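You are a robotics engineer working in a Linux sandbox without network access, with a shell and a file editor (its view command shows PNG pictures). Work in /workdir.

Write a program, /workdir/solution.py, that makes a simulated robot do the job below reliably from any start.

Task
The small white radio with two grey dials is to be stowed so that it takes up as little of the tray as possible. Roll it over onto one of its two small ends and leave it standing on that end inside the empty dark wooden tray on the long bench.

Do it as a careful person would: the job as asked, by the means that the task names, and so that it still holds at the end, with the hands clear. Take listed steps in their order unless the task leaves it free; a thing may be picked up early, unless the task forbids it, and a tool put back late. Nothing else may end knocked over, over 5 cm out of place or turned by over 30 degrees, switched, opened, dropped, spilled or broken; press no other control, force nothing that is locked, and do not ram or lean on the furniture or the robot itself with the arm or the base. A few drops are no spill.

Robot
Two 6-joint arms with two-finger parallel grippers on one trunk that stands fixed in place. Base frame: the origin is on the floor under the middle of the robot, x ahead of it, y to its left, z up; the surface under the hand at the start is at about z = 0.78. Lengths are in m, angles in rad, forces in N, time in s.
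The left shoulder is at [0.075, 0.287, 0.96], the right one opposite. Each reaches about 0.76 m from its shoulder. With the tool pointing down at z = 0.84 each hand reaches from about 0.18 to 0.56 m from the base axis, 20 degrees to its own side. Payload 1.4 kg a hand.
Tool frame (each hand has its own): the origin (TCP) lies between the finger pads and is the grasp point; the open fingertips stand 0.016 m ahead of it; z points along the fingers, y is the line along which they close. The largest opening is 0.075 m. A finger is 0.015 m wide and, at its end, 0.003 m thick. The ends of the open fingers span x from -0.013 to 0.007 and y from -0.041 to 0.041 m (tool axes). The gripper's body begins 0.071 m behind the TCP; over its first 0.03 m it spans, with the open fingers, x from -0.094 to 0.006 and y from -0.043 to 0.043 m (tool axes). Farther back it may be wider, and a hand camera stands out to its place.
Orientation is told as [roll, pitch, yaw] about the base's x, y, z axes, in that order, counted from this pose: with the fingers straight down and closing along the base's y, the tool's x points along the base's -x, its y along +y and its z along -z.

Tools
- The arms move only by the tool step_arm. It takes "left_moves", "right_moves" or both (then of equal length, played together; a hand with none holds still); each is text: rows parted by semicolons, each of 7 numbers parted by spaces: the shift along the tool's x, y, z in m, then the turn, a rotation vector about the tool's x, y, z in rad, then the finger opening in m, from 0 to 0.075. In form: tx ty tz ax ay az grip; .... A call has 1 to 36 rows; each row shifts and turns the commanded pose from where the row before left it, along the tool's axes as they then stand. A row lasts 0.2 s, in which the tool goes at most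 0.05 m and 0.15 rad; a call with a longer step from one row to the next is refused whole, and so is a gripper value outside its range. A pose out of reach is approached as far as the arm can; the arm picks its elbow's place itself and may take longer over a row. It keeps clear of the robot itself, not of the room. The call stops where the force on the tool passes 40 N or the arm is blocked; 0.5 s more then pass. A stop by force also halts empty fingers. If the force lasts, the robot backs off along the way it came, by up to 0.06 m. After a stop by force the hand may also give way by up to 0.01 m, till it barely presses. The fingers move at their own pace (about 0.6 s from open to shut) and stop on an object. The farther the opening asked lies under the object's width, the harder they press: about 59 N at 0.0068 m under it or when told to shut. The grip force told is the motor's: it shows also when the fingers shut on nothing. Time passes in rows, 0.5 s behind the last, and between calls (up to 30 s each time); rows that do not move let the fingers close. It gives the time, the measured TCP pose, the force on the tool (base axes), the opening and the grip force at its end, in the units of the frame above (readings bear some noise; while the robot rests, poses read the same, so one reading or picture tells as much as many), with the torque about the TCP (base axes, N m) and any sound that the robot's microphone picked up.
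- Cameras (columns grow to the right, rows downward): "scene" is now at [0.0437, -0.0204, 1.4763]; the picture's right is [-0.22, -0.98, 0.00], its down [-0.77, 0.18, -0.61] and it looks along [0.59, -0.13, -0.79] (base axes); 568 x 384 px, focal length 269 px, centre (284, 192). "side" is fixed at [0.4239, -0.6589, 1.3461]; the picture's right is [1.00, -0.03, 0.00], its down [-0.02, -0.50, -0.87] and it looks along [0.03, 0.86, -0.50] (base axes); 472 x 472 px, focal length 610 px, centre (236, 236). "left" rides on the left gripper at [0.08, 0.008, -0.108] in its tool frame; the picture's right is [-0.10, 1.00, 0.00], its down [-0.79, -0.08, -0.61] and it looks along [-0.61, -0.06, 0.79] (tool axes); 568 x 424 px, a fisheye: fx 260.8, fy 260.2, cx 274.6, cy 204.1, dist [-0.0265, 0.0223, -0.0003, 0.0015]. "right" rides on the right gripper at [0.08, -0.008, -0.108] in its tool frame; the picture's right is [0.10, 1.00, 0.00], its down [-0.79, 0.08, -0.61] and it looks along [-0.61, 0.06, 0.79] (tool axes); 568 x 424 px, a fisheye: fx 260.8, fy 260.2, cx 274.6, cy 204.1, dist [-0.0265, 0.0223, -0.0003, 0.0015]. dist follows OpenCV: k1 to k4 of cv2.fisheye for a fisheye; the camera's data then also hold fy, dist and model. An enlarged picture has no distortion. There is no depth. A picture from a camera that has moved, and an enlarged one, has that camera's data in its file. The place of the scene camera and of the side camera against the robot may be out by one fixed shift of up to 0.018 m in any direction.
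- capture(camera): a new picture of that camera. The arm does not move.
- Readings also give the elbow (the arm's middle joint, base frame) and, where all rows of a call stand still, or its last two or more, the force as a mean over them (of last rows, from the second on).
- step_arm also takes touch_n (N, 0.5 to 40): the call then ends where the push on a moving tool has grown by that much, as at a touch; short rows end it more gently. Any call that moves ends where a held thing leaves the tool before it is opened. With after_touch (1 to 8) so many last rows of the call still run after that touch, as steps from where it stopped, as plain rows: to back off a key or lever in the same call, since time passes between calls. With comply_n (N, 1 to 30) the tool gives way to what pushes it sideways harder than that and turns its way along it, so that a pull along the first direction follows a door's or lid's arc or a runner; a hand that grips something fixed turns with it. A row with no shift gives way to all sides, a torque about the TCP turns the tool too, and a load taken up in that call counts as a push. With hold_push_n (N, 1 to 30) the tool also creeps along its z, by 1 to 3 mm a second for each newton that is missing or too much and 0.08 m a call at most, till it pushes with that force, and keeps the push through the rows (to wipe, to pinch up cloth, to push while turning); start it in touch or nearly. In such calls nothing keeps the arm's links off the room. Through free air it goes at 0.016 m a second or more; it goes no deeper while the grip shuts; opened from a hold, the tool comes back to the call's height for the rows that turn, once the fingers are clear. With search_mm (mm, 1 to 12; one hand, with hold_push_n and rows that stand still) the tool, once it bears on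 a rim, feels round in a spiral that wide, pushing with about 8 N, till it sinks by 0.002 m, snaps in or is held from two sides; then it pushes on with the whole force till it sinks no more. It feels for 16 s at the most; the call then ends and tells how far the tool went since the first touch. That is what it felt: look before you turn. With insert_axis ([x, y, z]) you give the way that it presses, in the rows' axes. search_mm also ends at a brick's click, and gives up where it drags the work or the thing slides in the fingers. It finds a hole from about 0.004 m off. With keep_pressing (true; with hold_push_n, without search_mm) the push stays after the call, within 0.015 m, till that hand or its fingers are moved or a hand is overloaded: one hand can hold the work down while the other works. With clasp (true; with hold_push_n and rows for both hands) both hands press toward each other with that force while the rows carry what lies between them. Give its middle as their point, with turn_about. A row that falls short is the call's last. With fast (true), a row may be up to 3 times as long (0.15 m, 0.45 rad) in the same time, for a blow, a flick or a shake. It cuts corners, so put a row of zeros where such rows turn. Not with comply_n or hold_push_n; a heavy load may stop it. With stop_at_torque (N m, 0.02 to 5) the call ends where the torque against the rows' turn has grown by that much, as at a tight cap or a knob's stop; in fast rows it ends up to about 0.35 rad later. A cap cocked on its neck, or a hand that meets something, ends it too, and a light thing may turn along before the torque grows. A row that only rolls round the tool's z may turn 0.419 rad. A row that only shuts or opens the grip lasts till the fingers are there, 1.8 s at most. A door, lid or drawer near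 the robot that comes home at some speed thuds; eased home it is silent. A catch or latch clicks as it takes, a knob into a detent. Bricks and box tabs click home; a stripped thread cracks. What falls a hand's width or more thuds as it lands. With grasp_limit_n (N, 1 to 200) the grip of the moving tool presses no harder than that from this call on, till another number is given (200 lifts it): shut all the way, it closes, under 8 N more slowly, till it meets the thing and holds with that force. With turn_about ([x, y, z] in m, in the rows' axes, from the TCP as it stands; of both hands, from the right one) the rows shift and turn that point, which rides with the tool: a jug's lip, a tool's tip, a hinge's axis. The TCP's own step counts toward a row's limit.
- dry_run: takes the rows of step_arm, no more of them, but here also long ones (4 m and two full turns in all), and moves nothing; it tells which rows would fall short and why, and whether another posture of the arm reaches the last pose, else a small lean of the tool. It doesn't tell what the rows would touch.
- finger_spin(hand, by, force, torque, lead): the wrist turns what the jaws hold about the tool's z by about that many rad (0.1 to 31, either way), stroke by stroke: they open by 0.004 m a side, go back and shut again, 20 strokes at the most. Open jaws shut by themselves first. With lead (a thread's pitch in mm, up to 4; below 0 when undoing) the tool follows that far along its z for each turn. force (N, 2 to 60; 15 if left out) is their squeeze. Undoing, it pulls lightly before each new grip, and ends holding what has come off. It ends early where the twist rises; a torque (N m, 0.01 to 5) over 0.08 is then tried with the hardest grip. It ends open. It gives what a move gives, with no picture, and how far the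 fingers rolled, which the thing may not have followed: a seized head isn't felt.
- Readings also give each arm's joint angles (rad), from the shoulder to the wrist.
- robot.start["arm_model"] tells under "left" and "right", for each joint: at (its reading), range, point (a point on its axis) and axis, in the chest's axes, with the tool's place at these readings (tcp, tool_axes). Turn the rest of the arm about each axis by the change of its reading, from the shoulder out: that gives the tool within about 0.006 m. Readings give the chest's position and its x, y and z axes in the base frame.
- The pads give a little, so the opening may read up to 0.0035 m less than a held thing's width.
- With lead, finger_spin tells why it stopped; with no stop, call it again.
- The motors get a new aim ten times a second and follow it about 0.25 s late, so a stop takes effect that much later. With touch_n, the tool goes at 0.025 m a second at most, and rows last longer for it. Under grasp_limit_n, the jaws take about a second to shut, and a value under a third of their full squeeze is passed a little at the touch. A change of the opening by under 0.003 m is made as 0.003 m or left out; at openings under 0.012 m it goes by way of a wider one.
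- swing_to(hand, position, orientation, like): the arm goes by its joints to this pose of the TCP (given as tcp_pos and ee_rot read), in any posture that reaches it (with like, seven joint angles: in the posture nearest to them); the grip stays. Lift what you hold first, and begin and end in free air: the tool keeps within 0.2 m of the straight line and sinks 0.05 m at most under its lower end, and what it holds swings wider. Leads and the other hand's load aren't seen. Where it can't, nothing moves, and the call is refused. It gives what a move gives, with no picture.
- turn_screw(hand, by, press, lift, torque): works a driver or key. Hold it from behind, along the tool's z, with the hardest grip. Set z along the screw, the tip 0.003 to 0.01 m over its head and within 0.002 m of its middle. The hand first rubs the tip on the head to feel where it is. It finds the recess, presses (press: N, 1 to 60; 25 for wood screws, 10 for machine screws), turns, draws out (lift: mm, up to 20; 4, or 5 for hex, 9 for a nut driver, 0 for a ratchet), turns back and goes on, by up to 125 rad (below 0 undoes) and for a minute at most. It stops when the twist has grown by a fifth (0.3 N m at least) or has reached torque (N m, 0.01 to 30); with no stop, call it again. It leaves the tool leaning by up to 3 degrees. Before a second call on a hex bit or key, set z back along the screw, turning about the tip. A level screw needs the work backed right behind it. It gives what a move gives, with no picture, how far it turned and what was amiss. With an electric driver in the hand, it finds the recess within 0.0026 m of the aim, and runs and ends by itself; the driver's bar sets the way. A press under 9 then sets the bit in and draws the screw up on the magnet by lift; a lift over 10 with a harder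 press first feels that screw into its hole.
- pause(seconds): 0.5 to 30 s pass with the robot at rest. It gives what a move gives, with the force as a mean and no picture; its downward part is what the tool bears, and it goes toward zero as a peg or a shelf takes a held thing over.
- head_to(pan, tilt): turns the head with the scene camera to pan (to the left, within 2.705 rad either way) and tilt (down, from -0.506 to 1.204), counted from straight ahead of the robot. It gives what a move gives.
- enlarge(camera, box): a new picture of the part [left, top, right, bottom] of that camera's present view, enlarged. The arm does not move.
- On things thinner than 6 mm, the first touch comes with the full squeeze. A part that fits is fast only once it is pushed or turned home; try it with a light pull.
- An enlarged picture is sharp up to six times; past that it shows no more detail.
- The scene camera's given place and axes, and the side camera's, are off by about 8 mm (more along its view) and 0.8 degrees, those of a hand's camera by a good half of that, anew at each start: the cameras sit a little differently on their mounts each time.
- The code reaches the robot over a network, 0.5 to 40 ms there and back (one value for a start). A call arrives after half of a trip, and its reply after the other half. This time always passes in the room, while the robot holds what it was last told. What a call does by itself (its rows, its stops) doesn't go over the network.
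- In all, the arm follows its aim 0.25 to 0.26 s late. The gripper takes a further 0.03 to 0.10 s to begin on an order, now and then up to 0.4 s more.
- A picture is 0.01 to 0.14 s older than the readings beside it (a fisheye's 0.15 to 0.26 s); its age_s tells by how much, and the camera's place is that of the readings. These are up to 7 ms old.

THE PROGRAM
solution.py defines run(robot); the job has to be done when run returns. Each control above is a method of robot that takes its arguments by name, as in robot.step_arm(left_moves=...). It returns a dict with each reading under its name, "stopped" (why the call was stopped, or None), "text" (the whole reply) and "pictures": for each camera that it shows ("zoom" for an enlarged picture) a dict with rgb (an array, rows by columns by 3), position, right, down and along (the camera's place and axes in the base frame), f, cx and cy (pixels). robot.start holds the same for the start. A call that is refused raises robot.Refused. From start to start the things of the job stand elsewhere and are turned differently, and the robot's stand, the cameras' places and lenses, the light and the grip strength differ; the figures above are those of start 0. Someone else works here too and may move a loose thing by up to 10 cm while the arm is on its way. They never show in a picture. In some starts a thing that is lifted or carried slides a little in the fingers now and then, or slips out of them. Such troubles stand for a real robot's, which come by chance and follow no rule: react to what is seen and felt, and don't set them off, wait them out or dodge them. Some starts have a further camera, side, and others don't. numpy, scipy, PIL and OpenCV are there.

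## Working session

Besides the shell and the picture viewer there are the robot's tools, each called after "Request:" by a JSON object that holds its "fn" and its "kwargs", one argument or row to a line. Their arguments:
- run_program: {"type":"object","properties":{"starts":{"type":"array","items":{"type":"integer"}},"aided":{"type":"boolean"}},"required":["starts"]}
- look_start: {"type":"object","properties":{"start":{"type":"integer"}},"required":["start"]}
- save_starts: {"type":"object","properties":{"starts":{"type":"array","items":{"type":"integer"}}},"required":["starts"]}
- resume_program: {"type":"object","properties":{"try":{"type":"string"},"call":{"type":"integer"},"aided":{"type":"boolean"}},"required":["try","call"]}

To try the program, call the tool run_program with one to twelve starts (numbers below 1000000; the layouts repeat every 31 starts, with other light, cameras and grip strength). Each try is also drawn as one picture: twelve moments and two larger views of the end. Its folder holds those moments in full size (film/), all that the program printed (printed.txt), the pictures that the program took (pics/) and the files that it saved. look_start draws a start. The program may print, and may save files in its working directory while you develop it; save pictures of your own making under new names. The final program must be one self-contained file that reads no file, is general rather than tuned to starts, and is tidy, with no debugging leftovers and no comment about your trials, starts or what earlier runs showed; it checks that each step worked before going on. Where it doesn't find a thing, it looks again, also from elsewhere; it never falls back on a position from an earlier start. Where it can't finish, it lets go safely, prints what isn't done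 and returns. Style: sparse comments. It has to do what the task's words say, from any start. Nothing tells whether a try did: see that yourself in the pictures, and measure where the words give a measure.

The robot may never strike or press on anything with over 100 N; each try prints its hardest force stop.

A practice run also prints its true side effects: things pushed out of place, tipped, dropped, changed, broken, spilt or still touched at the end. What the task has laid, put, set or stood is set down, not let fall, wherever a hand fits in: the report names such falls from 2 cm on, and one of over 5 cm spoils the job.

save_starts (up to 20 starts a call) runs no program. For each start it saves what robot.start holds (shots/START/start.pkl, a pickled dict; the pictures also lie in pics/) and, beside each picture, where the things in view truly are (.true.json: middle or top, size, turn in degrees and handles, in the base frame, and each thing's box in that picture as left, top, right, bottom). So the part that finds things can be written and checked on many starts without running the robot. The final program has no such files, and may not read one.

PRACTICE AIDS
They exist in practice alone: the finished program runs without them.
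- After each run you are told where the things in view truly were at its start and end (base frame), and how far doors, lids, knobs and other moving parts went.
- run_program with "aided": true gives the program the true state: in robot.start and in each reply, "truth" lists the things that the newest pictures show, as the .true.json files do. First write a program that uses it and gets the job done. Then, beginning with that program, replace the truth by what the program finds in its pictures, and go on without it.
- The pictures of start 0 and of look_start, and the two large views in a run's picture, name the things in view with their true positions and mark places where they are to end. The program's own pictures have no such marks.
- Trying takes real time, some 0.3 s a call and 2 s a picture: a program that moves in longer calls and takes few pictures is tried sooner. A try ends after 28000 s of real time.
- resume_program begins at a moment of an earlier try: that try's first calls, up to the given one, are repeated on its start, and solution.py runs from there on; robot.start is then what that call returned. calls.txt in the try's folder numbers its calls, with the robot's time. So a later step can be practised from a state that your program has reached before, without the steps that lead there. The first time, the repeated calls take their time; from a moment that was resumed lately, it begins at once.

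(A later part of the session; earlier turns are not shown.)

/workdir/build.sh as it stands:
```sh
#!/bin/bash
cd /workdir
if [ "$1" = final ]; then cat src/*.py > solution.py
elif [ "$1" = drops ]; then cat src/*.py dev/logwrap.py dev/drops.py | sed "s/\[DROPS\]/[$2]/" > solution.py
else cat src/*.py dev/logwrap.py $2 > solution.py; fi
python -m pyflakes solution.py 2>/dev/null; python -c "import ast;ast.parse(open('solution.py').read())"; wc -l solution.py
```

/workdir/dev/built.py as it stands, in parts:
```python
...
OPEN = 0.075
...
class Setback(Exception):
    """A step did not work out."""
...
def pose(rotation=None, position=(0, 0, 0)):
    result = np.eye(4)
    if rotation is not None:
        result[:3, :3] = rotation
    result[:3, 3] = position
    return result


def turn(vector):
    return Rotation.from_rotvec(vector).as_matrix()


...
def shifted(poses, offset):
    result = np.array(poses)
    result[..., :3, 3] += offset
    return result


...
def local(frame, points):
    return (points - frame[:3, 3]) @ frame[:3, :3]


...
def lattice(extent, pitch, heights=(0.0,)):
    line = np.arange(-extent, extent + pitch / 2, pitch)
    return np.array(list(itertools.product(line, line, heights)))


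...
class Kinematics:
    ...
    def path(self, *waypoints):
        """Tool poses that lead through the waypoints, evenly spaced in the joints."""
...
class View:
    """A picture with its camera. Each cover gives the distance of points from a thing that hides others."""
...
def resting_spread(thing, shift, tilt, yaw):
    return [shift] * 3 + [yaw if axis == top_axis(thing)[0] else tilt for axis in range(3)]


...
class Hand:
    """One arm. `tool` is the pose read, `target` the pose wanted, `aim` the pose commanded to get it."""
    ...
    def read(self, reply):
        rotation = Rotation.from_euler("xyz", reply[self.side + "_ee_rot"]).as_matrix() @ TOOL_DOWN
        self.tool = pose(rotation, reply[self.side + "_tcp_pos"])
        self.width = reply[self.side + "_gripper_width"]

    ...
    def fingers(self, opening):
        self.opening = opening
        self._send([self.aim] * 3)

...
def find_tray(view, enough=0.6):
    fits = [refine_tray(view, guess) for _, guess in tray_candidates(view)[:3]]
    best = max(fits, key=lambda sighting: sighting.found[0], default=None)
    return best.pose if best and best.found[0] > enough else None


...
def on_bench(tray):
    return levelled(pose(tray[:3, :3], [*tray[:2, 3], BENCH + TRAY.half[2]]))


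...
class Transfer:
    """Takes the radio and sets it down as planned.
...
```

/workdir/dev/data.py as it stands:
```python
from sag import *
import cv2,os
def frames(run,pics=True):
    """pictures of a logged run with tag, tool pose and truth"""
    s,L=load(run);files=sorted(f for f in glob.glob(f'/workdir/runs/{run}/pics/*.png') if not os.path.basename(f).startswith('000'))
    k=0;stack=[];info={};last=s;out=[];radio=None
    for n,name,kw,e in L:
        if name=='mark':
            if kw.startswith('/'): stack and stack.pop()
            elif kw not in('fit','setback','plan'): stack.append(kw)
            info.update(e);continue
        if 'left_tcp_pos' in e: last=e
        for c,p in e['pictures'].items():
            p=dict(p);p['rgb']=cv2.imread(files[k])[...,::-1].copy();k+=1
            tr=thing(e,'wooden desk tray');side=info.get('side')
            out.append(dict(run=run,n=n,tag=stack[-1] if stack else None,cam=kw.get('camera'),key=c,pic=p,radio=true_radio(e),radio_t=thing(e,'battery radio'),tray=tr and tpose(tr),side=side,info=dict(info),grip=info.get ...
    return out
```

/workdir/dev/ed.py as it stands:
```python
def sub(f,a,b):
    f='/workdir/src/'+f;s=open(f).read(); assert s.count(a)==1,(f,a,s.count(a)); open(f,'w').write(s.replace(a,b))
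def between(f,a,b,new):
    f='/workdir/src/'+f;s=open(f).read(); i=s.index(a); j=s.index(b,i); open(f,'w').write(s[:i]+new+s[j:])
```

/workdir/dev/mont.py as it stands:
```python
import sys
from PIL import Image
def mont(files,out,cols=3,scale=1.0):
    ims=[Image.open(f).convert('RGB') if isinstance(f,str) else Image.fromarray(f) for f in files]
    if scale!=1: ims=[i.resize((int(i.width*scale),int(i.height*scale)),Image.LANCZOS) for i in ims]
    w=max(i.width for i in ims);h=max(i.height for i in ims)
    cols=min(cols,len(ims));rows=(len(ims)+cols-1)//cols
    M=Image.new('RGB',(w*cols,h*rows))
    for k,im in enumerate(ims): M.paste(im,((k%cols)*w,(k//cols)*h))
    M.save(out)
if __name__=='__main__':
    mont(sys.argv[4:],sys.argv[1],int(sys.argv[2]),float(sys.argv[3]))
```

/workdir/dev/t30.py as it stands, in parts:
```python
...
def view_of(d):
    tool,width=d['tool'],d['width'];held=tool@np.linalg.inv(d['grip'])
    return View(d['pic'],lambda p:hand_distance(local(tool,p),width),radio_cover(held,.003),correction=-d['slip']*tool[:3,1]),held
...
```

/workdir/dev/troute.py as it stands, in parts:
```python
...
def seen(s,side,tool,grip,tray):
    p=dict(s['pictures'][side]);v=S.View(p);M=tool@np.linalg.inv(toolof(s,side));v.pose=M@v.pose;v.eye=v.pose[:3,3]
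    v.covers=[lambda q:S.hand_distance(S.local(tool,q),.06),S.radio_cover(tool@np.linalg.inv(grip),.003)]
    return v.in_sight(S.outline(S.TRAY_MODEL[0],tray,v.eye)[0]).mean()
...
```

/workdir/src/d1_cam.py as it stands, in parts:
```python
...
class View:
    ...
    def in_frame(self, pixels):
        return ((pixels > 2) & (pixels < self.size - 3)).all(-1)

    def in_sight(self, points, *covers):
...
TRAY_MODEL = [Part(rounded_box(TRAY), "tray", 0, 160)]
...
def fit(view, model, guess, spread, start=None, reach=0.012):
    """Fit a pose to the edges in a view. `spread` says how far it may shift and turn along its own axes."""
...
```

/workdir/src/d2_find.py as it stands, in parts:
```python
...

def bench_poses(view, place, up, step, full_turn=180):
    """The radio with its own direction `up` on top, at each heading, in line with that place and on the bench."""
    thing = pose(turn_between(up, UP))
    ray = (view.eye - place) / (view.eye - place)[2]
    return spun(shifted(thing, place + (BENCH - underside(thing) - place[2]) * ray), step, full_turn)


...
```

```bash
cd /workdir; cat src/g_job.py; cat dev/logwrap.py dev/drops.py dev/t30.py
```

```text
# ---------------------------------------------------------------- handling

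TRANSFERS = 10


class Transfer:
    """Takes the radio and sets it down as planned.

    The arm's readings are off by an amount that depends on its posture: `bias` leads from the room's frame
    to the frame of the readings, as last seen by the cameras."""

    def __init__(self, hand, room, plan):
        self.hand, self.room = hand, room
        self.grip, self.goal = plan.grip, plan.goal
        self.bias = np.eye(4)

    @property
    def held(self):
        return self.hand.tool @ np.linalg.inv(self.grip)

    @property
    def span(self):
        return 2 * RADIO.half @ np.abs(self.grip[:3, 1])

    def carry_out(self):
        self.approach()
        self.grasp()
        bias, grasp = self.bias, self.room.radio @ self.grip
        try:
            self.lift()
            if inside_tray(self.room.tray, self.goal[:3, 3]) > 0:
                self.stand_in_tray()
            else:
                self.lay_down()
        except Setback:
            if self.hand.holding and not attempt(self.put_back, bias, grasp):
                self.let_down()
            raise
        self.room.radio = self.goal

    def approach(self):
        hand, grasp = self.hand, self.room.radio @ self.grip
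        hand.reach_out(self.room, hand.arm.eased(shifted(backed_off(grasp), 0.04 * UP)))
        self.sight_radio(0.045)
        self.advance(backed_off(grasp), 0.02)
        if OPEN - self.span < 0.01:
            self.hook_in(grasp)
        else:
            self.advance(backed_off(grasp, 0.055), 0.015)
        self.advance(grasp, 0.01)

    def advance(self, tool, stride):
        hand = self.hand
        hand.go(hand.arm.eased(self.bias @ tool, margin=0.04), stride)
        hand.settle()
        if gap(hand.tool, hand.target)[0] > 0.012:
            raise Setback("something is in the hand's way")
        self.sight_radio(0.015)

    def hook_in(self, grasp):
        hand = self.hand
        above, *rest = max((hooking(grasp, self.room.radio, side) for side in (-1, 1)),
                           key=lambda tools: self.room.ease(hand.arm, tools).min())
        self.advance(above, 0.015)
        for tool in rest:
            hand.go(hand.arm.eased(self.bias @ tool, margin=0.0), 0.005)
        if (hand.tool - hand.target)[2, 3] > 0.008:
            raise Setback("a finger has landed on the radio")

    def sight_radio(self, tolerance):
        """Update the bias from the radio on the bench, unless it has been moved."""
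        radio = self.room.radio
        expected = self.bias @ radio
        view = self.hand.look(tray_cover(self.bias @ self.room.tray))
        if view.in_sight(outline(RADIO_MODEL[0], expected, view.eye)[0]).mean() < 0.3:
            return
        sighting = radio_near(view, radio, expected, tolerance)
        if sighting.found[0] < 0.37 * sighting.seen[0] or gap(expected, sighting.pose)[0] > tolerance:
            raise Setback("the radio is no longer where it was")
        self.bias = sighting.pose @ np.linalg.inv(radio)

    def grasp(self):
        hand = self.hand
        self.grip = squared(np.linalg.inv(self.bias @ self.room.radio) @ hand.tool)
        hand.fingers(0.0)
        if abs(hand.width - self.span) > 0.006:
            raise Setback("the fingers did not close on the radio's sides")

    def lift(self):
        hand = self.hand
        hand.go(shifted(hand.target, 0.006 * UP), 0.002, load=RADIO_WEIGHT)
        self.rise()
        hand.settle()
        if not self.sight_grip(hand.look()) or box_distance(self.grip[:3, 3], RADIO.half) > -0.003:
            raise Setback("the radio has slid to the fingertips")
        self.bias = np.eye(4)

    def rise(self):
        hand = self.hand
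        hand.go(raised(hand.arm, hand.target, self.grip), 0.015, load=RADIO_WEIGHT)

    def sight_grip(self, view):
        """Update the grip from where the radio now sits between the fingers. Tells whether it was seen there."""
        if not self.hand.holding:
            raise Setback("the radio has slipped out of the fingers")
        tool = self.hand.tool
        closing = np.abs(self.grip[:3, 1]) > 0.7
        spread = [*np.where(closing, 0.004, 0.02), *np.where(closing, 0.08, 0.02)]
        sighting = fit(view, RADIO_MODEL, self.held, spread)
        if sighting.found[0] < 0.8 * sighting.seen[0]:
            swings = [pose(turn([0, swing, 0])) for swing in np.arange(-0.8, 0.9, 0.1)]
            slides = lattice(0.052, 0.004) @ tool[:3, [0, 2, 1]].T
            for _, start in search(view, RADIO_MODEL, tool @ swings @ np.linalg.inv(self.grip), slides, 0.003)[:4]:
                other = fit(view, RADIO_MODEL, start, spread)
                sighting = other if other.found[0] > sighting.found[0] + 0.1 else sighting
        if sighting.found[0] > 0.35:
            self.grip = np.linalg.inv(sighting.pose) @ tool
        return sighting.found[0] > 0.35

    def cross(self):
        """Bring the radio over its goal, above the tray's rim."""
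        hand = self.hand
        self.rise()
        hand.move(self.room.way_over(hand.arm, hand.target, self.bias @ self.goal @ self.grip, self.grip))
        hand.rest()

    def roll(self, tool):
        hand = self.hand
        way = self.room.way_round(hand.arm, np.linalg.inv(self.bias) @ hand.target, tool, self.grip)
        hand.move(hand.arm.eased(self.bias @ way, margin=0.0))
        hand.rest()

    def sight_tray(self):
        """Look at grip and tray and update the bias; the head camera helps where the tray is not as expected."""
        hand, room = self.hand, self.room
        view = hand.look()
        self.sight_grip(view)
        view.covers.append(radio_cover(self.held, 0.003))

        def sight(tray):
            return fit(view, TRAY_MODEL, self.bias @ tray, resting_spread(tray, 0.015, 0.06, 0.06), reach=0.03)

        sighting = sight(room.tray)
        if sighting.found[0] < max(0.15, 0.8 * sighting.seen[0]):
            tray = find_tray(View(hand.robot.capture(camera="scene")["pictures"]["scene"]), enough=0.35)
            other = sighting if tray is None else sight(on_bench(tray))
            if 2 * other.found[0] - other.seen[0] > 2 * sighting.found[0] - sighting.seen[0] + 0.05:
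                room.tray, sighting = on_bench(tray), other
            if sighting.found[0] < max(0.1, 0.6 * sighting.seen[0]):
                if tray is None or gap(tray, room.tray)[0] > 0.025:
                    raise Setback("the tray is not to be seen under the hand")
                return
        self.bias = sighting.pose @ np.linalg.inv(room.tray)

    def reachable(self, goals):
        return self.hand.arm.inverse(self.bias @ goals @ self.grip)[1] > 0

    def goal_holds(self):
        return (place_ease(self.hand.arm, self.room, self.goal, self.grip) > 0 and self.reachable(self.goal)
                and inside_tray(self.room.tray, transform(self.goal, RADIO_CORNERS)).min() > 0.015)

    def choose_goal(self):
        """Suit the goal to tray and grip as last seen. Let go at a slight slant, the radio rights itself."""
        hand, room = self.hand, self.room
        upright, merits = standing_goals(room, np.sign(self.goal[2, 0]))
        options = []
        for slant in (0.0, 0.08, 0.16):
            goals = slanted(upright, self.grip, slant)
            within = self.reachable(goals)
            options.append(best_goal(hand.side, hand.arm, room, self.grip, goals[within], merits[within]))
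        if not any(options):
            raise Setback("the radio cannot be stood in the tray with this grip")
        self.goal = max(filter(None, options), key=lambda plan: min(plan.ease, AMPLE)).goal

    def stand_in_tray(self):
        self.choose_goal()
        self.cross()
        self.sight_tray()
        for _ in range(5):
            self.choose_goal()
            self.roll(shifted(self.goal @ self.grip, HOVER * UP))
            self.sight_tray()
            if not self.goal_holds():
                continue
            self.touch_down()
            self.sight_tray()
            if stands_in(self.bias @ self.room.tray, self.held, slant=gap(levelled(self.goal), self.goal)[1]):
                return
        raise Setback("the radio would not come to stand upright in the tray")

    def lay_down(self):
        self.cross()
        self.roll(raised(self.hand.arm, self.goal @ self.grip, self.grip))
        self.sight_grip(self.hand.look())
        self.touch_down()

    def touch_down(self):
        """Lower the radio to its goal and let the surface take its weight."""
        hand, radio = self.hand, np.linalg.inv(self.grip)
        tool = self.bias @ self.goal @ self.grip
        hand.go(hand.arm.eased(shifted(tool, 0.7 * HOVER * UP), margin=0.0), 0.01)
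        hand.settle()
        hand.go(hand.arm.eased(tool, margin=0.0), 0.005)
        hand.move(np.array([hand.target] * 5), load=0.0)
        for _ in range(2):
            hand.go(shifted(hand.target, (underside(hand.tool @ radio) - underside(hand.target @ radio)) * UP), 0.004)

    def put_back(self, bias, grasp):
        """Lay the radio down where it was taken from, as flat as the present grip allows."""
        lying = self.room.radio
        goals = np.array([lying, *straight(lying, grasp @ np.linalg.inv(self.grip), stride=0.1)])
        goals = shifted(goals, (underside(lying) - underside(goals))[:, None] * UP)
        self.goal = goals[np.argmax(np.minimum(self.room.ease(self.hand.arm, goals @ self.grip), 0))]
        self.bias = bias
        self.lay_down()

    def let_down(self):
        """Lower the radio on the spot, so that it does not fall when the fingers open."""
        hand = self.hand
        if hand.holding:
            hand.go_toward(shifted(hand.target, (self.room.floor(self.held[:3, 3]) - underside(self.held)) * UP), 0.004)

    def withdraw(self):
        hand = self.hand
        radio = hand.target @ np.linalg.inv(self.grip)
        away = radio @ way_out(self.grip, radio[2, :3])[-1] if hand.holding else backed_off(hand.target)
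        hand.load = 0.0
        hand.fingers(OPEN)
        hand.go_toward(away, 0.01)
        hand.go_toward(shifted(backed_off(hand.target, 0.015), 0.03 * UP))
        hand.park(self.room)


def attempt(step, *arguments):
    """Tells whether the step worked."""
    try:
        step(*arguments)
    except Setback as setback:
        print(f"Setback: {setback}.")
        return False
    return True


def run(robot):
    hands = {side: Hand(robot, side) for side in ("left", "right")}
    arms = {side: hand.arm for side, hand in hands.items()}
    failed_grasps, set_down = [], True
    try:
        for transfers_left in range(TRANSFERS, -1, -1):
            standing = False
            room = survey(robot, hands)
            standing = stands_in(room.tray, room.radio)
            if standing and set_down:
                print("Done: the radio stands on its end inside the tray.")
                return
            if not transfers_left:
                raise Setback("too many attempts have failed")
            plan = choose_plan(arms, room, failed_grasps)
            grasp, transfer = room.radio @ plan.grip, Transfer(hands[plan.side], room, plan)
            set_down = attempt(transfer.carry_out)
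            if not set_down:
                failed_grasps.append(grasp)
            if not attempt(transfer.withdraw):
                attempt(transfer.withdraw)
    except (Setback, robot.Refused) as reason:
        state = "stands in the tray but was not set down by hand" if standing else "was not seen standing in the tray"
        print(f"Not done: the radio {state}, because {reason}.")


# ---- development wrapper
import pickle as _pickle, traceback as _tb
class _Log:
    def __init__(self, robot):
        self._r = robot; self.start = robot.start; self.Refused = robot.Refused; self.log = []; self.n = 0; self.last = robot.start
    def __getattr__(self, name):
        f = getattr(self._r, name)
        def call(**kw):
            r = f(**kw); self.n += 1
            e = {k: v for k, v in r.items() if k != 'pictures'}
            e['pictures'] = {c: {a: b for a, b in p.items() if a != 'rgb'} for c, p in r.get('pictures', {}).items()}
            self.log.append((self.n, name, kw, e)); self.last = r
            return r
        return call
    def mark(self, tag, **kw): self.log.append((self.n, 'mark', tag, kw))
def _wrap(cls, name):
    f = getattr(cls, name)
    def g(self, *a, **k):
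        LOG.mark(name, side=self.hand.side, grip=self.grip, goal=self.goal, bias=self.bias, room_radio=self.room.radio, room_tray=self.room.tray, target=self.hand.target)
        try: return f(self, *a, **k)
        except Setback as e: LOG.mark('setback', why=str(e)); raise
        finally: LOG.mark('/' + name, grip=self.grip, goal=self.goal, bias=self.bias)
    setattr(cls, name, g)
for _n in [n for n in vars(Transfer) if not n.startswith('_') and n != 'carry_out' and callable(getattr(Transfer, n))]: _wrap(Transfer, _n)
_fit = fit
def fit(view, model, *a, **k):
    s = _fit(view, model, *a, **k)
    if view.fisheye is not None and model is not FINGER_MODEL: LOG.mark('fit', model='radio' if model is RADIO_MODEL else 'tray', sighting=tuple(s))
    return s
_choose = choose_plan
def choose_plan(*a):
    p = _choose(*a); LOG.mark('plan', ease=p.ease); return p
_survey = survey
def survey(*a):
    LOG.mark('survey'); r = _survey(*a); LOG.mark('/survey', room_radio=r.radio, room_tray=r.tray); return r
_run = run
def run(robot):
    global LOG
    LOG = _Log(robot)
    try: _run(LOG)
    finally:
        s = {k: v for k, v in robot.start.items() if k != 'pictures'}
        s['pictures'] = {c: {a: b for a, b in p.items() if a != 'rgb'} for c, p in robot.start.get('pictures', {}).items()}
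        _pickle.dump((s, LOG.log), open('log.pkl', 'wb'))


# ---- development: let the radio go at random moments of the carry
_rng = np.random.default_rng(); _left = [DROPS]
_carry, _move0 = Transfer.carry, Hand.move
_armed = [None]
def _carry_d(self):
    if _left[0] > 0 and abs(self.goal[2, 0]) > 0.9: _armed[0] = self
    try: _carry(self)
    finally: _armed[0] = None
def _move_d(self, path, **k):
    if _armed[0] is None or len(path) < 14: return _move0(self, path, **k)
    n = int(_rng.integers(4, len(path)))
    _left[0] -= 1; _armed[0] = None
    _move0(self, path[:n]); self.load = 0.0; self.fingers(OPEN)
    raise Setback(f"test drop {n}/{len(path)}")
Transfer.carry, Hand.move = _carry_d, _move_d
from viz import *
from S import *
import os
if not os.path.exists('trayset.pkl') or 'new' in sys.argv:
    out=[]
    for d in sorted(glob.glob('/workdir/runs/*/log.pkl')):
        run=d.split('/')[-2]
        if int(run[:3])<14: continue
        s,L=load(run)
        for f in frames(run):
            if f['key'] in('left','right') and f['tag']=='sight_grip' or (f['key'] in('left','right') and f['tag']=='sight_tray'):
                end=[e for n,name,kw,e in L if name=='mark' and kw=='/sight_grip' and n==f['n']]
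                if f['tag']!='sight_tray' or not end or not f['radio_t']: continue
                side=f['side'];pic0=dict(s['pictures'][side]);pic0['rgb']=cv2.imread(f'/workdir/runs/{run}/pics/000_{side}.png')[...,::-1].copy();t0=toolof(s,side)
                fg=fit(View(pic0),FINGER_MODEL,t0,[0.005]*3+[1e-4]*3,reach=0.015);slip=local(t0,fg.pose[:3,3])[1]*(fg.found.min()>0.25)
                if f['tray'] is None: continue
                out.append(dict(run=run,n=f['n'],pic=f['pic'],tool=f['tool'],width=f['reply'][side+'_gripper_width'],slip=slip,bias=f['info']['bias'],tray=f['info']['room_tray'],grip=end[0]['grip'],rel=np.array(f['radio_t']['centre'])-f['tray'][:3,3],tilt=f['radio_t']['tilt']))
    pickle.dump(out,open('trayset.pkl','wb'))
D=pickle.load(open('trayset.pkl','rb'))
def view_of(d):
    tool,width=d['tool'],d['width'];held=tool@np.linalg.inv(d['grip'])
    return View(d['pic'],lambda p:hand_distance(local(tool,p),width),radio_cover(held,.003),correction=-d['slip']*tool[:3,1]),held
if __name__=='__main__':
    m=np.mean([d['pic']['rgb'].mean(-1)>12 for d in D],0);ys,xs=np.nonzero(m<.3)
    for c in((284,212),(274,204)): print(c,np.percentile(np.hypot(xs-c[0],ys-c[1]),[0,1,10]))
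    print(set((d['pic']['cx'],d['pic']['cy'],d['pic']['f']) for d in D))
    mont([(m*255).astype(np.uint8)],'/workdir/pics/a.png')
    for d in D[::9]:
        g=d['pic']['rgb'].mean(-1);ys,xs=np.mgrid[:424,:568];r=np.hypot(xs-d['pic']['cx'],ys-d['pic']['cy'])
        print(d['pic']['f'],[int(g[(r>a)&(r<a+4)].mean()) for a in range(264,300,4)])
```

```bash
cd /workdir/dev; cat S.py 2>/dev/null | head; cat viz.py; cat ed.py; python t30.py new
```

```text
from data import *
from mont import mont
def draw(v,model,T,im=None,color=(0,255,0),text=None):
    if im is None: im=np.clip(v.rgb,0,255).astype(np.uint8).copy()
    for part in model:
        rim,n=S.outline(part,T,v.eye);ok=v.in_sight(rim,*([S.radio_cover(T)] if model is S.RADIO_MODEL else []))
        for p in v.project(rim[ok]): cv2.circle(im,(int(p[0]*16),int(p[1]*16)),16,color,-1,cv2.LINE_AA,4)
    if text: cv2.putText(im,text,(4,18),0,.55,(255,255,0),2)
    return im
def err(A,B):
    """position error mm, and rotation (deg, base axes), allowing for the half-turn symmetry"""
    best=None
    for F in (np.eye(4),S.pose(S.turn(np.pi*S.UP))):
        r=Rot.from_matrix((A@F)[:3,:3]@B[:3,:3].T).as_rotvec()
        if best is None or np.linalg.norm(r)<np.linalg.norm(best): best=r
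    return np.round((A-B)[:3,3]*1000,1),np.round(np.degrees(best),1)
def sub(f,a,b):
    f='/workdir/src/'+f;s=open(f).read(); assert s.count(a)==1,(f,a,s.count(a)); open(f,'w').write(s.replace(a,b))
def between(f,a,b,new):
    f='/workdir/src/'+f;s=open(f).read(); i=s.index(a); j=s.index(b,i); open(f,'w').write(s[:i]+new+s[j:])
(284, 212) [282.4535 283.8045 291.0842]
(274, 204) [294.1649 294.891  297.6995]
{(274.6, 204.1, 260.8)}
260.8 [91, 90, 91, 100, 103, 103, 105, 45, 0]
260.8 [119, 116, 114, 113, 113, 112, 110, 46, 0]
260.8 [140, 136, 134, 131, 130, 131, 133, 64, 0]
260.8 [121, 121, 120, 120, 118, 118, 118, 57, 0]
260.8 [146, 148, 148, 148, 147, 149, 152, 78, 0]
260.8 [103, 110, 110, 116, 120, 121, 123, 54, 0]
260.8 [62, 60, 59, 61, 62, 60, 60, 26, 0]
```

```bash
cd /workdir/dev; cat data.py | head -30; python - <<'E'
from ed import *
sub('d1_cam.py','''        return ((pixels > 2) & (pixels < self.size - 3)).all(-1)
''','''        lit = self.fisheye is None or np.linalg.norm(pixels - self.centre, axis=-1) < 1.1 * self.focal[0]
        return ((pixels > 2) & (pixels < self.size - 3)).all(-1) & lit
''')
E
cat > t31.py <<'E'
from t30 import *
import time
def single(view,d):
    tray=d['tray'];return fit(view,TRAY_MODEL,d['bias']@tray,resting_spread(tray,0.015,0.06,0.06),reach=0.03)
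def multi(view,d,ext=0.02):
    tray=d['tray'];g=d['bias']@tray
    fs=[fit(view,TRAY_MODEL,g,resting_spread(tray,0.015,0.06,0.06),reach=0.03)]
    fs+=[fit(view,TRAY_MODEL,g,resting_spread(tray,0.015,0.06,0.06),shifted(g,o),reach=0.015) for o in lattice(ext,ext)]
    return max(fs,key=lambda s:2*s.found[0]-s.seen[0])
print(len(D))
E1=[];E2=[]
for d in D:
    view,held=view_of(d)
    out=[]
    for f in (single,multi):
        t=time.process_time();s=f(view,d);t=time.process_time()-t
        # radio in tray frame as estimated -> to base through room tray
        rel=d['tray'][:3,:3]@local(s.pose,held[:3,3])
        out.append((np.round((rel-d['rel'])*1000),s.seen[0],s.found[0],t))
    E1.append(out[0][0]);E2.append(out[1][0])
    if max(np.abs(out[0][0]).max(),np.abs(out[1][0]).max())>7: print(d['run'],d['n'],round(d['tilt']),*[f"{o[0]} {o[1]:.2f} {o[2]:.2f} t{o[3]:.1f}|" for o in out])
for E in (E1,E2): print(np.percentile(np.abs(E),[50,90,100],axis=0))
E
python t31.py
```

```text
from sag import *
import cv2,os
def frames(run,pics=True):
    """pictures of a logged run with tag, tool pose and truth"""
    s,L=load(run);files=sorted(f for f in glob.glob(f'/workdir/runs/{run}/pics/*.png') if not os.path.basename(f).startswith('000'))
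    k=0;stack=[];info={};last=s;out=[];radio=None
    for n,name,kw,e in L:
        if name=='mark':
            if kw.startswith('/'): stack and stack.pop()
            elif kw not in('fit','setback','plan'): stack.append(kw)
            info.update(e);continue
        if 'left_tcp_pos' in e: last=e
        for c,p in e['pictures'].items():
            p=dict(p);p['rgb']=cv2.imread(files[k])[...,::-1].copy();k+=1
            tr=thing(e,'wooden desk tray');side=info.get('side')
            out.append(dict(run=run,n=n,tag=stack[-1] if stack else None,cam=kw.get('camera'),key=c,pic=p,radio=true_radio(e),radio_t=thing(e,'battery radio'),tray=tr and tpose(tr),side=side,info=dict(info),grip=info.get('grip'),tool=side and toolof(last,side),reply=last,start=s))
    return out
56
018_start23 33 89 [8. 1. 1.] 0.11 0.11 t0.0| [8. 1. 1.] 0.11 0.11 t0.2|
018_start23 73 91 [ 1.  7. -8.] 0.00 0.00 t0.0| [ 1.  7. -8.] 0.00 0.00 t0.0|
018_start23 112 91 [ 0.  7. -9.] 0.00 0.00 t0.0| [ 0.  7. -9.] 0.00 0.00 t0.0|
018_start23 175 89 [  8.   5. -13.] 0.24 0.10 t0.0| [  8.   5. -12.] 0.24 0.11 t0.2|
018_start23 213 98 [-1.  9. -9.] 0.00 0.00 t0.0| [-1.  9. -9.] 0.00 0.00 t0.0|
018_start23 282 90 [-1. 14. -1.] 0.35 0.29 t0.0| [-1. 14. -1.] 0.35 0.29 t0.2|
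[[ 1.  1.  1.]
 [ 4.  6.  5.]
 [ 8. 14. 13.]]
[[ 1.  1.  1.]
 [ 4.  6.  5.]
 [ 8. 14. 12.]]
```

```bash
cd /workdir/dev; cat > t32.py <<'E'
from t30 import *
exec(open('t31.py').read().split("print(len(D))")[0].split("import time")[1])
print([(d['run'],d['n']) for d in D if d['run'].startswith('022_start21')])
rng=np.random.default_rng(0)
bad=[0,0];N=0
for d in D:
    view,held=view_of(d)
    ref=multi(view,d)
    if ref.found[0]<0.15: continue
    for k in range(6):
        e=dict(d);R=turn(rng.normal(0,0.035,3));c=held[:3,3]
        e['bias']=pose(R,c-R@c+rng.normal(0,0.008,3))@ref.pose@np.linalg.inv(d['tray'])
        N+=1;out=[]
        for i,f in enumerate((single,multi)):
            s=f(view,e);er=np.linalg.norm(local(s.pose,c)-local(ref.pose,c))
            bad[i]+=er>0.008;out.append((round(er*1000),round(s.found[0]/s.seen[0],2)))
        if max(o[0] for o in out)>8: print(d['run'],d['n'],round(ref.found[0],2),out)
print(N,bad)
E
python t32.py
```

```text
[('022_start21', 24), ('022_start21', 28), ('022_start21', 35)]
014_start6 27 0.29 [(21, np.float64(0.97)), (21, np.float64(0.97))]
014_start6 27 0.29 [(13, np.float64(1.0)), (13, np.float64(1.0))]
014_start6 27 0.29 [(22, np.float64(0.74)), (21, np.float64(0.74))]
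014_start6 27 0.29 [(12, np.float64(1.0)), (12, np.float64(1.0))]
015_start9 194 0.31 [(9, np.float64(1.0)), (9, np.float64(1.0))]
015_start9 194 0.31 [(9, np.float64(1.0)), (9, np.float64(1.0))]
016_start18 113 0.17 [(16, np.float64(0.78)), (11, np.float64(0.83))]
016_start18 113 0.17 [(10, np.float64(0.84)), (10, np.float64(0.85))]
018_start23 282 0.29 [(46, np.float64(0.69)), (1, np.float64(0.84))]
018_start23 282 0.29 [(9, np.float64(0.84)), (9, np.float64(0.84))]
018_start23 282 0.29 [(12, np.float64(0.81)), (12, np.float64(0.81))]
022_start2 27 0.25 [(20, np.float64(0.83)), (5, np.float64(1.0))]
022_start2 27 0.25 [(31, np.float64(0.54)), (2, np.float64(1.0))]
022_start21 24 0.29 [(22, np.float64(0.53)), (13, np.float64(0.79))]
294 [np.int64(14), np.int64(11)]
```

```bash
cd /workdir/dev; python - <<'E'
from ed import *
sub('d2_find.py','''def bench_poses(''','''def agreement(sighting):
    """The share of the outline that lies on an edge, less the share that is in sight but does not."""
    return 2 * sighting.found[0] - sighting.seen[0]


def tray_near(view, expected):
    """The best fit for a tray that should appear within a few centimetres of the expected pose."""
    spread = resting_spread(expected, 0.015, 0.06, 0.06)
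    fits = [fit(view, TRAY_MODEL, expected, spread, shifted(expected, step), 0.015) for step in lattice(0.02, 0.02)]
    return max(fit(view, TRAY_MODEL, expected, spread, reach=0.03), *fits, key=agreement)


def bench_poses(''')
between('g_job.py','''
        def sight(tray):''','''            if sighting.found[0] < max(0.1,''','''        sighting = tray_near(view, self.bias @ room.tray)
        if sighting.found[0] < max(0.15, 0.8 * sighting.seen[0]):
            tray = find_tray(View(hand.robot.capture(camera="scene")["pictures"]["scene"]), enough=0.35)
            other = sighting if tray is None else tray_near(view, self.bias @ on_bench(tray))
            if agreement(other) > agreement(sighting) + 0.05:
                room.tray, sighting = on_bench(tray), other
''')
sub('g_job.py','goals[within], merits[within]))','goals[within], merits[within], 0.75))')
E
sed -n '/def sight_tray/,/def stand_in_tray/p' ../src/g_job.py; cd ..; ./build.sh; cat dev/rep.py; cat dev/acc.py
```

```text
    def sight_tray(self):
        """Look at grip and tray and update the bias; the head camera helps where the tray is not as expected."""
        hand, room = self.hand, self.room
        view = hand.look()
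        self.sight_grip(view)
        view.covers.append(radio_cover(self.held, 0.003))
        sighting = tray_near(view, self.bias @ room.tray)
        if sighting.found[0] < max(0.15, 0.8 * sighting.seen[0]):
            tray = find_tray(View(hand.robot.capture(camera="scene")["pictures"]["scene"]), enough=0.35)
            other = sighting if tray is None else tray_near(view, self.bias @ on_bench(tray))
            if agreement(other) > agreement(sighting) + 0.05:
                room.tray, sighting = on_bench(tray), other
            if sighting.found[0] < max(0.1, 0.6 * sighting.seen[0]):
                if tray is None or gap(tray, room.tray)[0] > 0.025:
                    raise Setback("the tray is not to be seen under the hand")
                return
        self.bias = sighting.pose @ np.linalg.inv(room.tray)

    def reachable(self, goals):
        return self.hand.arm.inverse(self.bias @ goals @ self.grip)[1] > 0

    def goal_holds(self):
        return (place_ease(self.hand.arm, self.room, self.goal, self.grip) > 0 and self.reachable(self.goal)
                and inside_tray(self.room.tray, transform(self.goal, RADIO_CORNERS)).min() > 0.015)

    def choose_goal(self):
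        """Suit the goal to tray and grip as last seen. Let go at a slight slant, the radio rights itself."""
        hand, room = self.hand, self.room
        upright, merits = standing_goals(room, np.sign(self.goal[2, 0]))
        options = []
        for slant in (0.0, 0.08, 0.16):
            goals = slanted(upright, self.grip, slant)
            within = self.reachable(goals)
            options.append(best_goal(hand.side, hand.arm, room, self.grip, goals[within], merits[within], 0.75))
        if not any(options):
            raise Setback("the radio cannot be stood in the tray with this grip")
        self.goal = max(filter(None, options), key=lambda plan: min(plan.ease, AMPLE)).goal

    def stand_in_tray(self):
1333 solution.py
from sag import *
r3=lambda a:np.round(a,3).tolist()
def report(run,full=False):
    s,L=load(run);side=None;last=s;grip=None;print('==',run);R0=None
    for n,name,kw,e in L:
        if name!='mark':
            if 'left_tcp_pos' in e: last=e
            if e.get('stopped'): print('  ',n,'STOP',e['stopped'][:70],'width',e[side+'_gripper_width'])
            if name=='capture' and side and kw['camera']==side:
                R=true_radio(e);t=thing(e,'battery radio');T=toolof(last,side)
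                if t and full: print('      ',n,'true radio',t['centre'],'tilt',t['tilt'],'foot',t['foot_top_z'][0],'in tool',r3(S.local(T,np.array(t['centre']))),'w',last[side+'_gripper_width'])
            if name=='capture' and kw['camera']=='scene':
                t=thing(e,'battery radio');tr=thing(e,'wooden desk tray')
                if t: print('  ',n,'true radio',t['centre'],'yaw',t['yaw'],'tilt',t['tilt'],'tray',tr and tr['centre'][:2])
            continue
        if kw=='/survey': print('  ',n,'survey radio',r3(e['room_radio'][:3,3]),'up',np.round(e['room_radio'][2,:3],2),'tray',r3(e['room_tray'][:2,3]))
        elif kw=='plan': ease=e['ease']
        elif kw=='approach':
            side=e['side'];g=e['grip'];G=e['room_radio']@g;P=e['goal']@g
            print('  ',n,'plan',side,'lean',round(np.degrees(np.arccos(-G[2,2]))),'off',r3(g[0,3]),'ease',round(ease,2),'goal',r3(e['goal'][:3,3]),'cam up',P[2,0]>0)
        elif kw=='setback': print('  ',n,'SETBACK',e['why'][:60])
        elif kw=='fit' and full: print('      ',n,'fit',e['model'],np.round(e['sighting'][1],2),np.round(e['sighting'][2],2),r3(e['sighting'][0][:3,3]))
        elif kw in('/sight_grip',) and full: print('      ',n,'grip',r3(np.linalg.inv(e['grip'])[:3,3]),'lean',round(np.degrees(np.arcsin(abs(e['grip'][0,2])))))
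        elif kw in('/sight_tray','/sight_radio') and full: print('      ',n,kw,'bias rot',np.round(np.degrees(Rot.from_matrix(e['bias'][:3,:3]).as_rotvec()),1),'goal',r3(e['goal'][:3,3]))
        elif kw in('grasp','cross','roll','touch_down','put_back','withdraw') and full: print('    ',n,kw,'t',last['time_s'],'off',r3(S.gap(e['target'],toolof(last,side))))
if __name__=='__main__':
    for r in sys.argv[1:]:
        if r!='-f': report(r,'-f' in sys.argv)
from sag import *
def acc(run):
    s,L=load(run);last=s;side=None;cap=None;fits=[];out=[]
    for n,name,kw,e in L:
        if name!='mark':
            if 'left_tcp_pos' in e: last=e
            if name=='capture' and kw['camera']==side: cap=e
            continue
        side=e.get('side',side)
        if kw=='fit': fits.append(e)
        if kw=='sight_tray': info=e
        if kw=='/sight_tray' and cap is not None:
            R=true_radio(cap);t=thing(cap,'battery radio')
            if not t: continue
            est=np.linalg.inv(e['bias'])@toolof(last,side)@np.linalg.inv(e['grip']);tr=thing(cap,'wooden desk tray')
            rel=est[:3,3]-info['room_tray'][:3,3]-(np.array(t['centre'])-tr['centre']) if tr else np.zeros(3)
            lean=lambda T:np.degrees(T[:2,0]*np.sign(T[2,0]))
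            tf=[f for f in fits if f['model']=='tray'];sg=tf[-1]['sighting'] if tf else (0,[0],[0])
            print(run,n,side[0],'foot %.3f'%t['foot_top_z'][0],'tilt',t['tilt'],'poserr',np.round(rel*1000).astype(int),'lean est',np.round(lean(est),1),'true',np.round(lean(R),1) if R is not None else None,'tray seen %.2f found %.2f'%(sg[1][0],sg[2][0]))
if __name__=='__main__':
    for r in sys.argv[1:]: acc(r)
```

```bash
cd /workdir; cat > dev/force.py <<'E'


# ---- development: exercise put_back after the lift and after the roll
_count = [0]
_lift1, _roll1 = Transfer.lift, Transfer.roll
def _lift_f(self):
    _lift1(self)
    if _count[0] == 0:
        _count[0] = 1; raise Setback("test after lift")
def _roll_f(self, tool):
    _roll1(self, tool)
    if _count[0] == 1 and abs(self.goal[2, 0]) > 0.9:
        _count[0] = 2; raise Setback("test after roll")
Transfer.lift, Transfer.roll = _lift_f, _roll_f
E
cat > dev/drops.py <<'E'


# ---- development: let the radio go at random moments of the carry
_rng = np.random.default_rng(); _left = [DROPS]
_cross0, _roll0, _move0 = Transfer.cross, Transfer.roll, Hand.move
_armed = [None]
def _arm_for(f, chance):
    def g(self, *a):
        if _left[0] > 0 and abs(self.goal[2, 0]) > 0.9 and _rng.random() < chance: _armed[0] = self
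        try: f(self, *a)
        finally: _armed[0] = None
    return g
def _move_d(self, path, **k):
    if _armed[0] is None or len(path) < 6: return _move0(self, path, **k)
    n = int(_rng.integers(2, len(path)))
    _left[0] -= 1; _armed[0] = None
    _move0(self, path[:n]); self.load = 0.0; self.fingers(OPEN)
    raise Setback(f"test drop {n}/{len(path)}")
Transfer.cross, Transfer.roll, Hand.move = _arm_for(_cross0, 0.5), _arm_for(_roll0, 1.0), _move_d
E
./build.sh x dev/force.py
```

```text
1347 solution.py
```

Request:
{"fn": "run_program", "kwargs": {
  "starts": [5,12,26],
  "aided": true
}}

```text
start 5: the program ran to its end; ended at 201 s after 125 calls; force stops 0; side effects: none; picture: runs/023_start5/film.png
truly, at the start (base frame, m): battery radio middle [0.496, -0.02, 0.815], turned -40.0 degrees; wooden desk tray middle [0.45, 0.2, 0.807], turned 90.0 degrees; visitor badge middle [0.51, -0.23, 0.78], turned -87.0 degrees; postal scale tare key middle [0.502, -0.445, 0.81], slid to -0.0 (shut 0.0, open 0.002); postal scale middle [0.58, -0.39, 0.799], turned -90.0 degrees; battery radio tuning dial middle [0.519, -0.044, 0.858], turned to -0.0 degrees (shut 0.0, open 270.0); battery radio volume dial middle [0.469, -0.001, 0.858], turned to -0.0 degrees (shut 0.0, open 240.0); sharpener crank middle [0.68, -0.575, 0.841], turned to 0.0 degrees (shut 0.0, open 360.0); taxi receipt middle [0.52, 0.43, 0.781], its own corners [[0.48, 0.462, 0.78], [0.475, 0.405, 0.78], [0.56, 0.398, 0.78], [0.565, 0.455, 0.78]], 100% lying open; label printer print key middle [0.838, -0.341, 0.851], slid to -0.0 (shut 0.0, open 0.002)
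truly, at the end (base frame, m): battery radio middle [0.447, 0.152, 0.859], turned -65.0 degrees; wooden desk tray middle [0.45, 0.2, 0.807], turned 90.0 degrees; postal scale tare key middle [0.502, -0.445, 0.81], slid to -0.0 (shut 0.0, open 0.002); battery radio volume dial middle [0.442, 0.195, 0.892], turned to 0.0 degrees (shut 0.0, open 240.0); taxi receipt middle [0.52, 0.43, 0.781], its own corners [[0.48, 0.462, 0.78], [0.475, 0.405, 0.78], [0.56, 0.398, 0.78], [0.565, 0.455, 0.78]], 100% lying open; battery radio tuning dial middle [0.442, 0.195, 0.826], turned to 0.0 degrees (shut 0.0, open 270.0); postal scale middle [0.58, -0.39, 0.799], turned -90.0 degrees; visitor badge middle [0.51, -0.23, 0.78], turned -87.0 degrees; top bench drawer near the plant middle [0.438, 0.38, 0.64], slid to 0.0 (shut 0.0, open 0.39)
truly, parts that move: postal scale tare key slides from 0 (shut) to 2 (open) mm: -0 at the start, -0 to -0 on the way, -0 at the end; battery radio tuning dial turns from 0 (shut) to 270 (open) degrees: -0 at the start, -0 to -0 on the way, 0 at the end; battery radio volume dial turns from 0 (shut) to 240 (open) degrees: -0 at the start, -0 to -0 on the way, 0 at the end; sharpener crank turns from 0 (shut) to 360 (open) degrees: 0 at the start, 0 to 0 on the way, 0 at the end; label printer print key slides from 0 (shut) to 2 (open) mm: -0 at the start, -0 to -0 on the way, -0 at the end; top bench drawer near the plant slides from 0 (shut) to 390 (open) mm: 0 at the start, 0 to 0 on the way, 0 at the end; heavy stapler lever turns from 0 (shut) to 50 (open) degrees: -0 at the start, -0 to -0 on the way, -0 at the end
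Setback: test after lift.
Setback: test after roll.
Done: the radio stands on its end inside the tray.

start 12: the program ran to its end; ended at 218 s after 123 calls; force stops 0; side effects: none; picture: runs/023_start12/film.png
truly, at the start (base frame, m): battery radio middle [0.466, -0.134, 0.815], turned 145.0 degrees; wooden desk tray middle [0.332, 0.143, 0.807], turned 81.0 degrees; battery radio tuning dial middle [0.441, -0.112, 0.858], turned to 0.0 degrees (shut 0.0, open 270.0); battery radio volume dial middle [0.495, -0.15, 0.858], turned to 0.0 degrees (shut 0.0, open 240.0); visitor badge middle [0.46, -0.33, 0.78], turned -87.0 degrees; taxi receipt middle [0.47, 0.33, 0.781], its own corners [[0.43, 0.362, 0.78], [0.425, 0.306, 0.78], [0.51, 0.298, 0.78], [0.515, 0.355, 0.78]], 100% lying open
truly, at the end (base frame, m): battery radio middle [0.36, 0.163, 0.859], turned -149.0 degrees; wooden desk tray middle [0.332, 0.143, 0.807], turned 81.0 degrees; postal scale tare key middle [0.452, -0.545, 0.81], slid to -0.0 (shut 0.0, open 0.002); battery radio tuning dial middle [0.324, 0.139, 0.892], turned to 0.0 degrees (shut 0.0, open 270.0); visitor badge middle [0.46, -0.33, 0.78], turned -87.0 degrees; taxi receipt middle [0.47, 0.33, 0.781], its own corners [[0.43, 0.362, 0.78], [0.425, 0.306, 0.78], [0.51, 0.298, 0.78], [0.515, 0.355, 0.78]], 100% lying open; postal scale middle [0.53, -0.49, 0.799], turned -90.0 degrees; battery radio volume dial middle [0.324, 0.139, 0.826], turned to 0.0 degrees (shut 0.0, open 240.0); plant leaf middle [0.15, 0.831, 0.917], turned to -0.1 degrees (shut -40.0, open 40.0)
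truly, parts that move: battery radio tuning dial turns from 0 (shut) to 270 (open) degrees: 0 at the start, 0 to 0 on the way, 0 at the end; battery radio volume dial turns from 0 (shut) to 240 (open) degrees: 0 at the start, 0 to 0 on the way, 0 at the end; plant leaf turns from -40 (shut) to 40 (open) degrees: -0.1 at the start, -0.1 to -0.1 on the way, -0.1 at the end; postal scale tare key slides from 0 (shut) to 2 (open) mm: -0 at the start, -0 to -0 on the way, -0 at the end; heavy stapler lever turns from 0 (shut) to 50 (open) degrees: -0 at the start, -0 to -0 on the way, -0 at the end
Setback: test after lift.
Setback: test after roll.
Done: the radio stands on its end inside the tray.

start 26: the program ran to its end; ended at 200 s after 126 calls; force stops 0; side effects: none; picture: runs/023_start26/film.png
truly, at the start (base frame, m): battery radio middle [0.54, -0.169, 0.815], turned -156.0 degrees; wooden desk tray middle [0.414, 0.156, 0.807], turned 134.0 degrees; postal scale tare key middle [0.552, -0.495, 0.81], slid to -0.0 (shut 0.0, open 0.002); battery radio tuning dial middle [0.509, -0.179, 0.858], turned to -0.0 degrees (shut 0.0, open 270.0); battery radio volume dial middle [0.569, -0.153, 0.858], turned to -0.0 degrees (shut 0.0, open 240.0); visitor badge middle [0.56, -0.28, 0.78], turned -87.0 degrees; postal scale middle [0.63, -0.44, 0.799], turned -90.0 degrees
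truly, at the end (base frame, m): battery radio middle [0.367, 0.172, 0.859], turned -120.0 degrees; wooden desk tray middle [0.414, 0.156, 0.807], turned 134.0 degrees; battery radio tuning dial middle [0.39, 0.135, 0.892], turned to -0.0 degrees (shut 0.0, open 270.0); postal scale tare key middle [0.552, -0.495, 0.81], slid to -0.0 (shut 0.0, open 0.002); battery radio volume dial middle [0.39, 0.135, 0.826], turned to 0.0 degrees (shut 0.0, open 240.0); taxi receipt middle [0.57, 0.38, 0.781], its own corners [[0.53, 0.412, 0.78], [0.525, 0.356, 0.78], [0.61, 0.348, 0.78], [0.615, 0.405, 0.78]], 100% lying open; visitor badge middle [0.56, -0.28, 0.78], turned -87.0 degrees; postal scale middle [0.63, -0.44, 0.799], turned -90.0 degrees; top bench drawer near the plant middle [0.488, 0.33, 0.64], slid to 0.0 (shut 0.0, open 0.39)
truly, parts that move: postal scale tare key slides from 0 (shut) to 2 (open) mm: -0 at the start, -0 to -0 on the way, -0 at the end; battery radio tuning dial turns from 0 (shut) to 270 (open) degrees: -0 at the start, -0 to -0 on the way, -0 at the end; battery radio volume dial turns from 0 (shut) to 240 (open) degrees: -0 at the start, -0 to -0 on the way, 0 at the end; top bench drawer near the plant slides from 0 (shut) to 390 (open) mm: 0 at the start, 0 to 0 on the way, 0 at the end; label printer print key slides from 0 (shut) to 2 (open) mm: -0 at the start, -0 to -0 on the way, -0 at the end; middle bench drawer near the plant slides from 0 (shut) to 390 (open) mm: 0 at the start, 0 to 0 on the way, 0 at the end
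Setback: test after lift.
Setback: test after roll.
Done: the radio stands on its end inside the tray.
```

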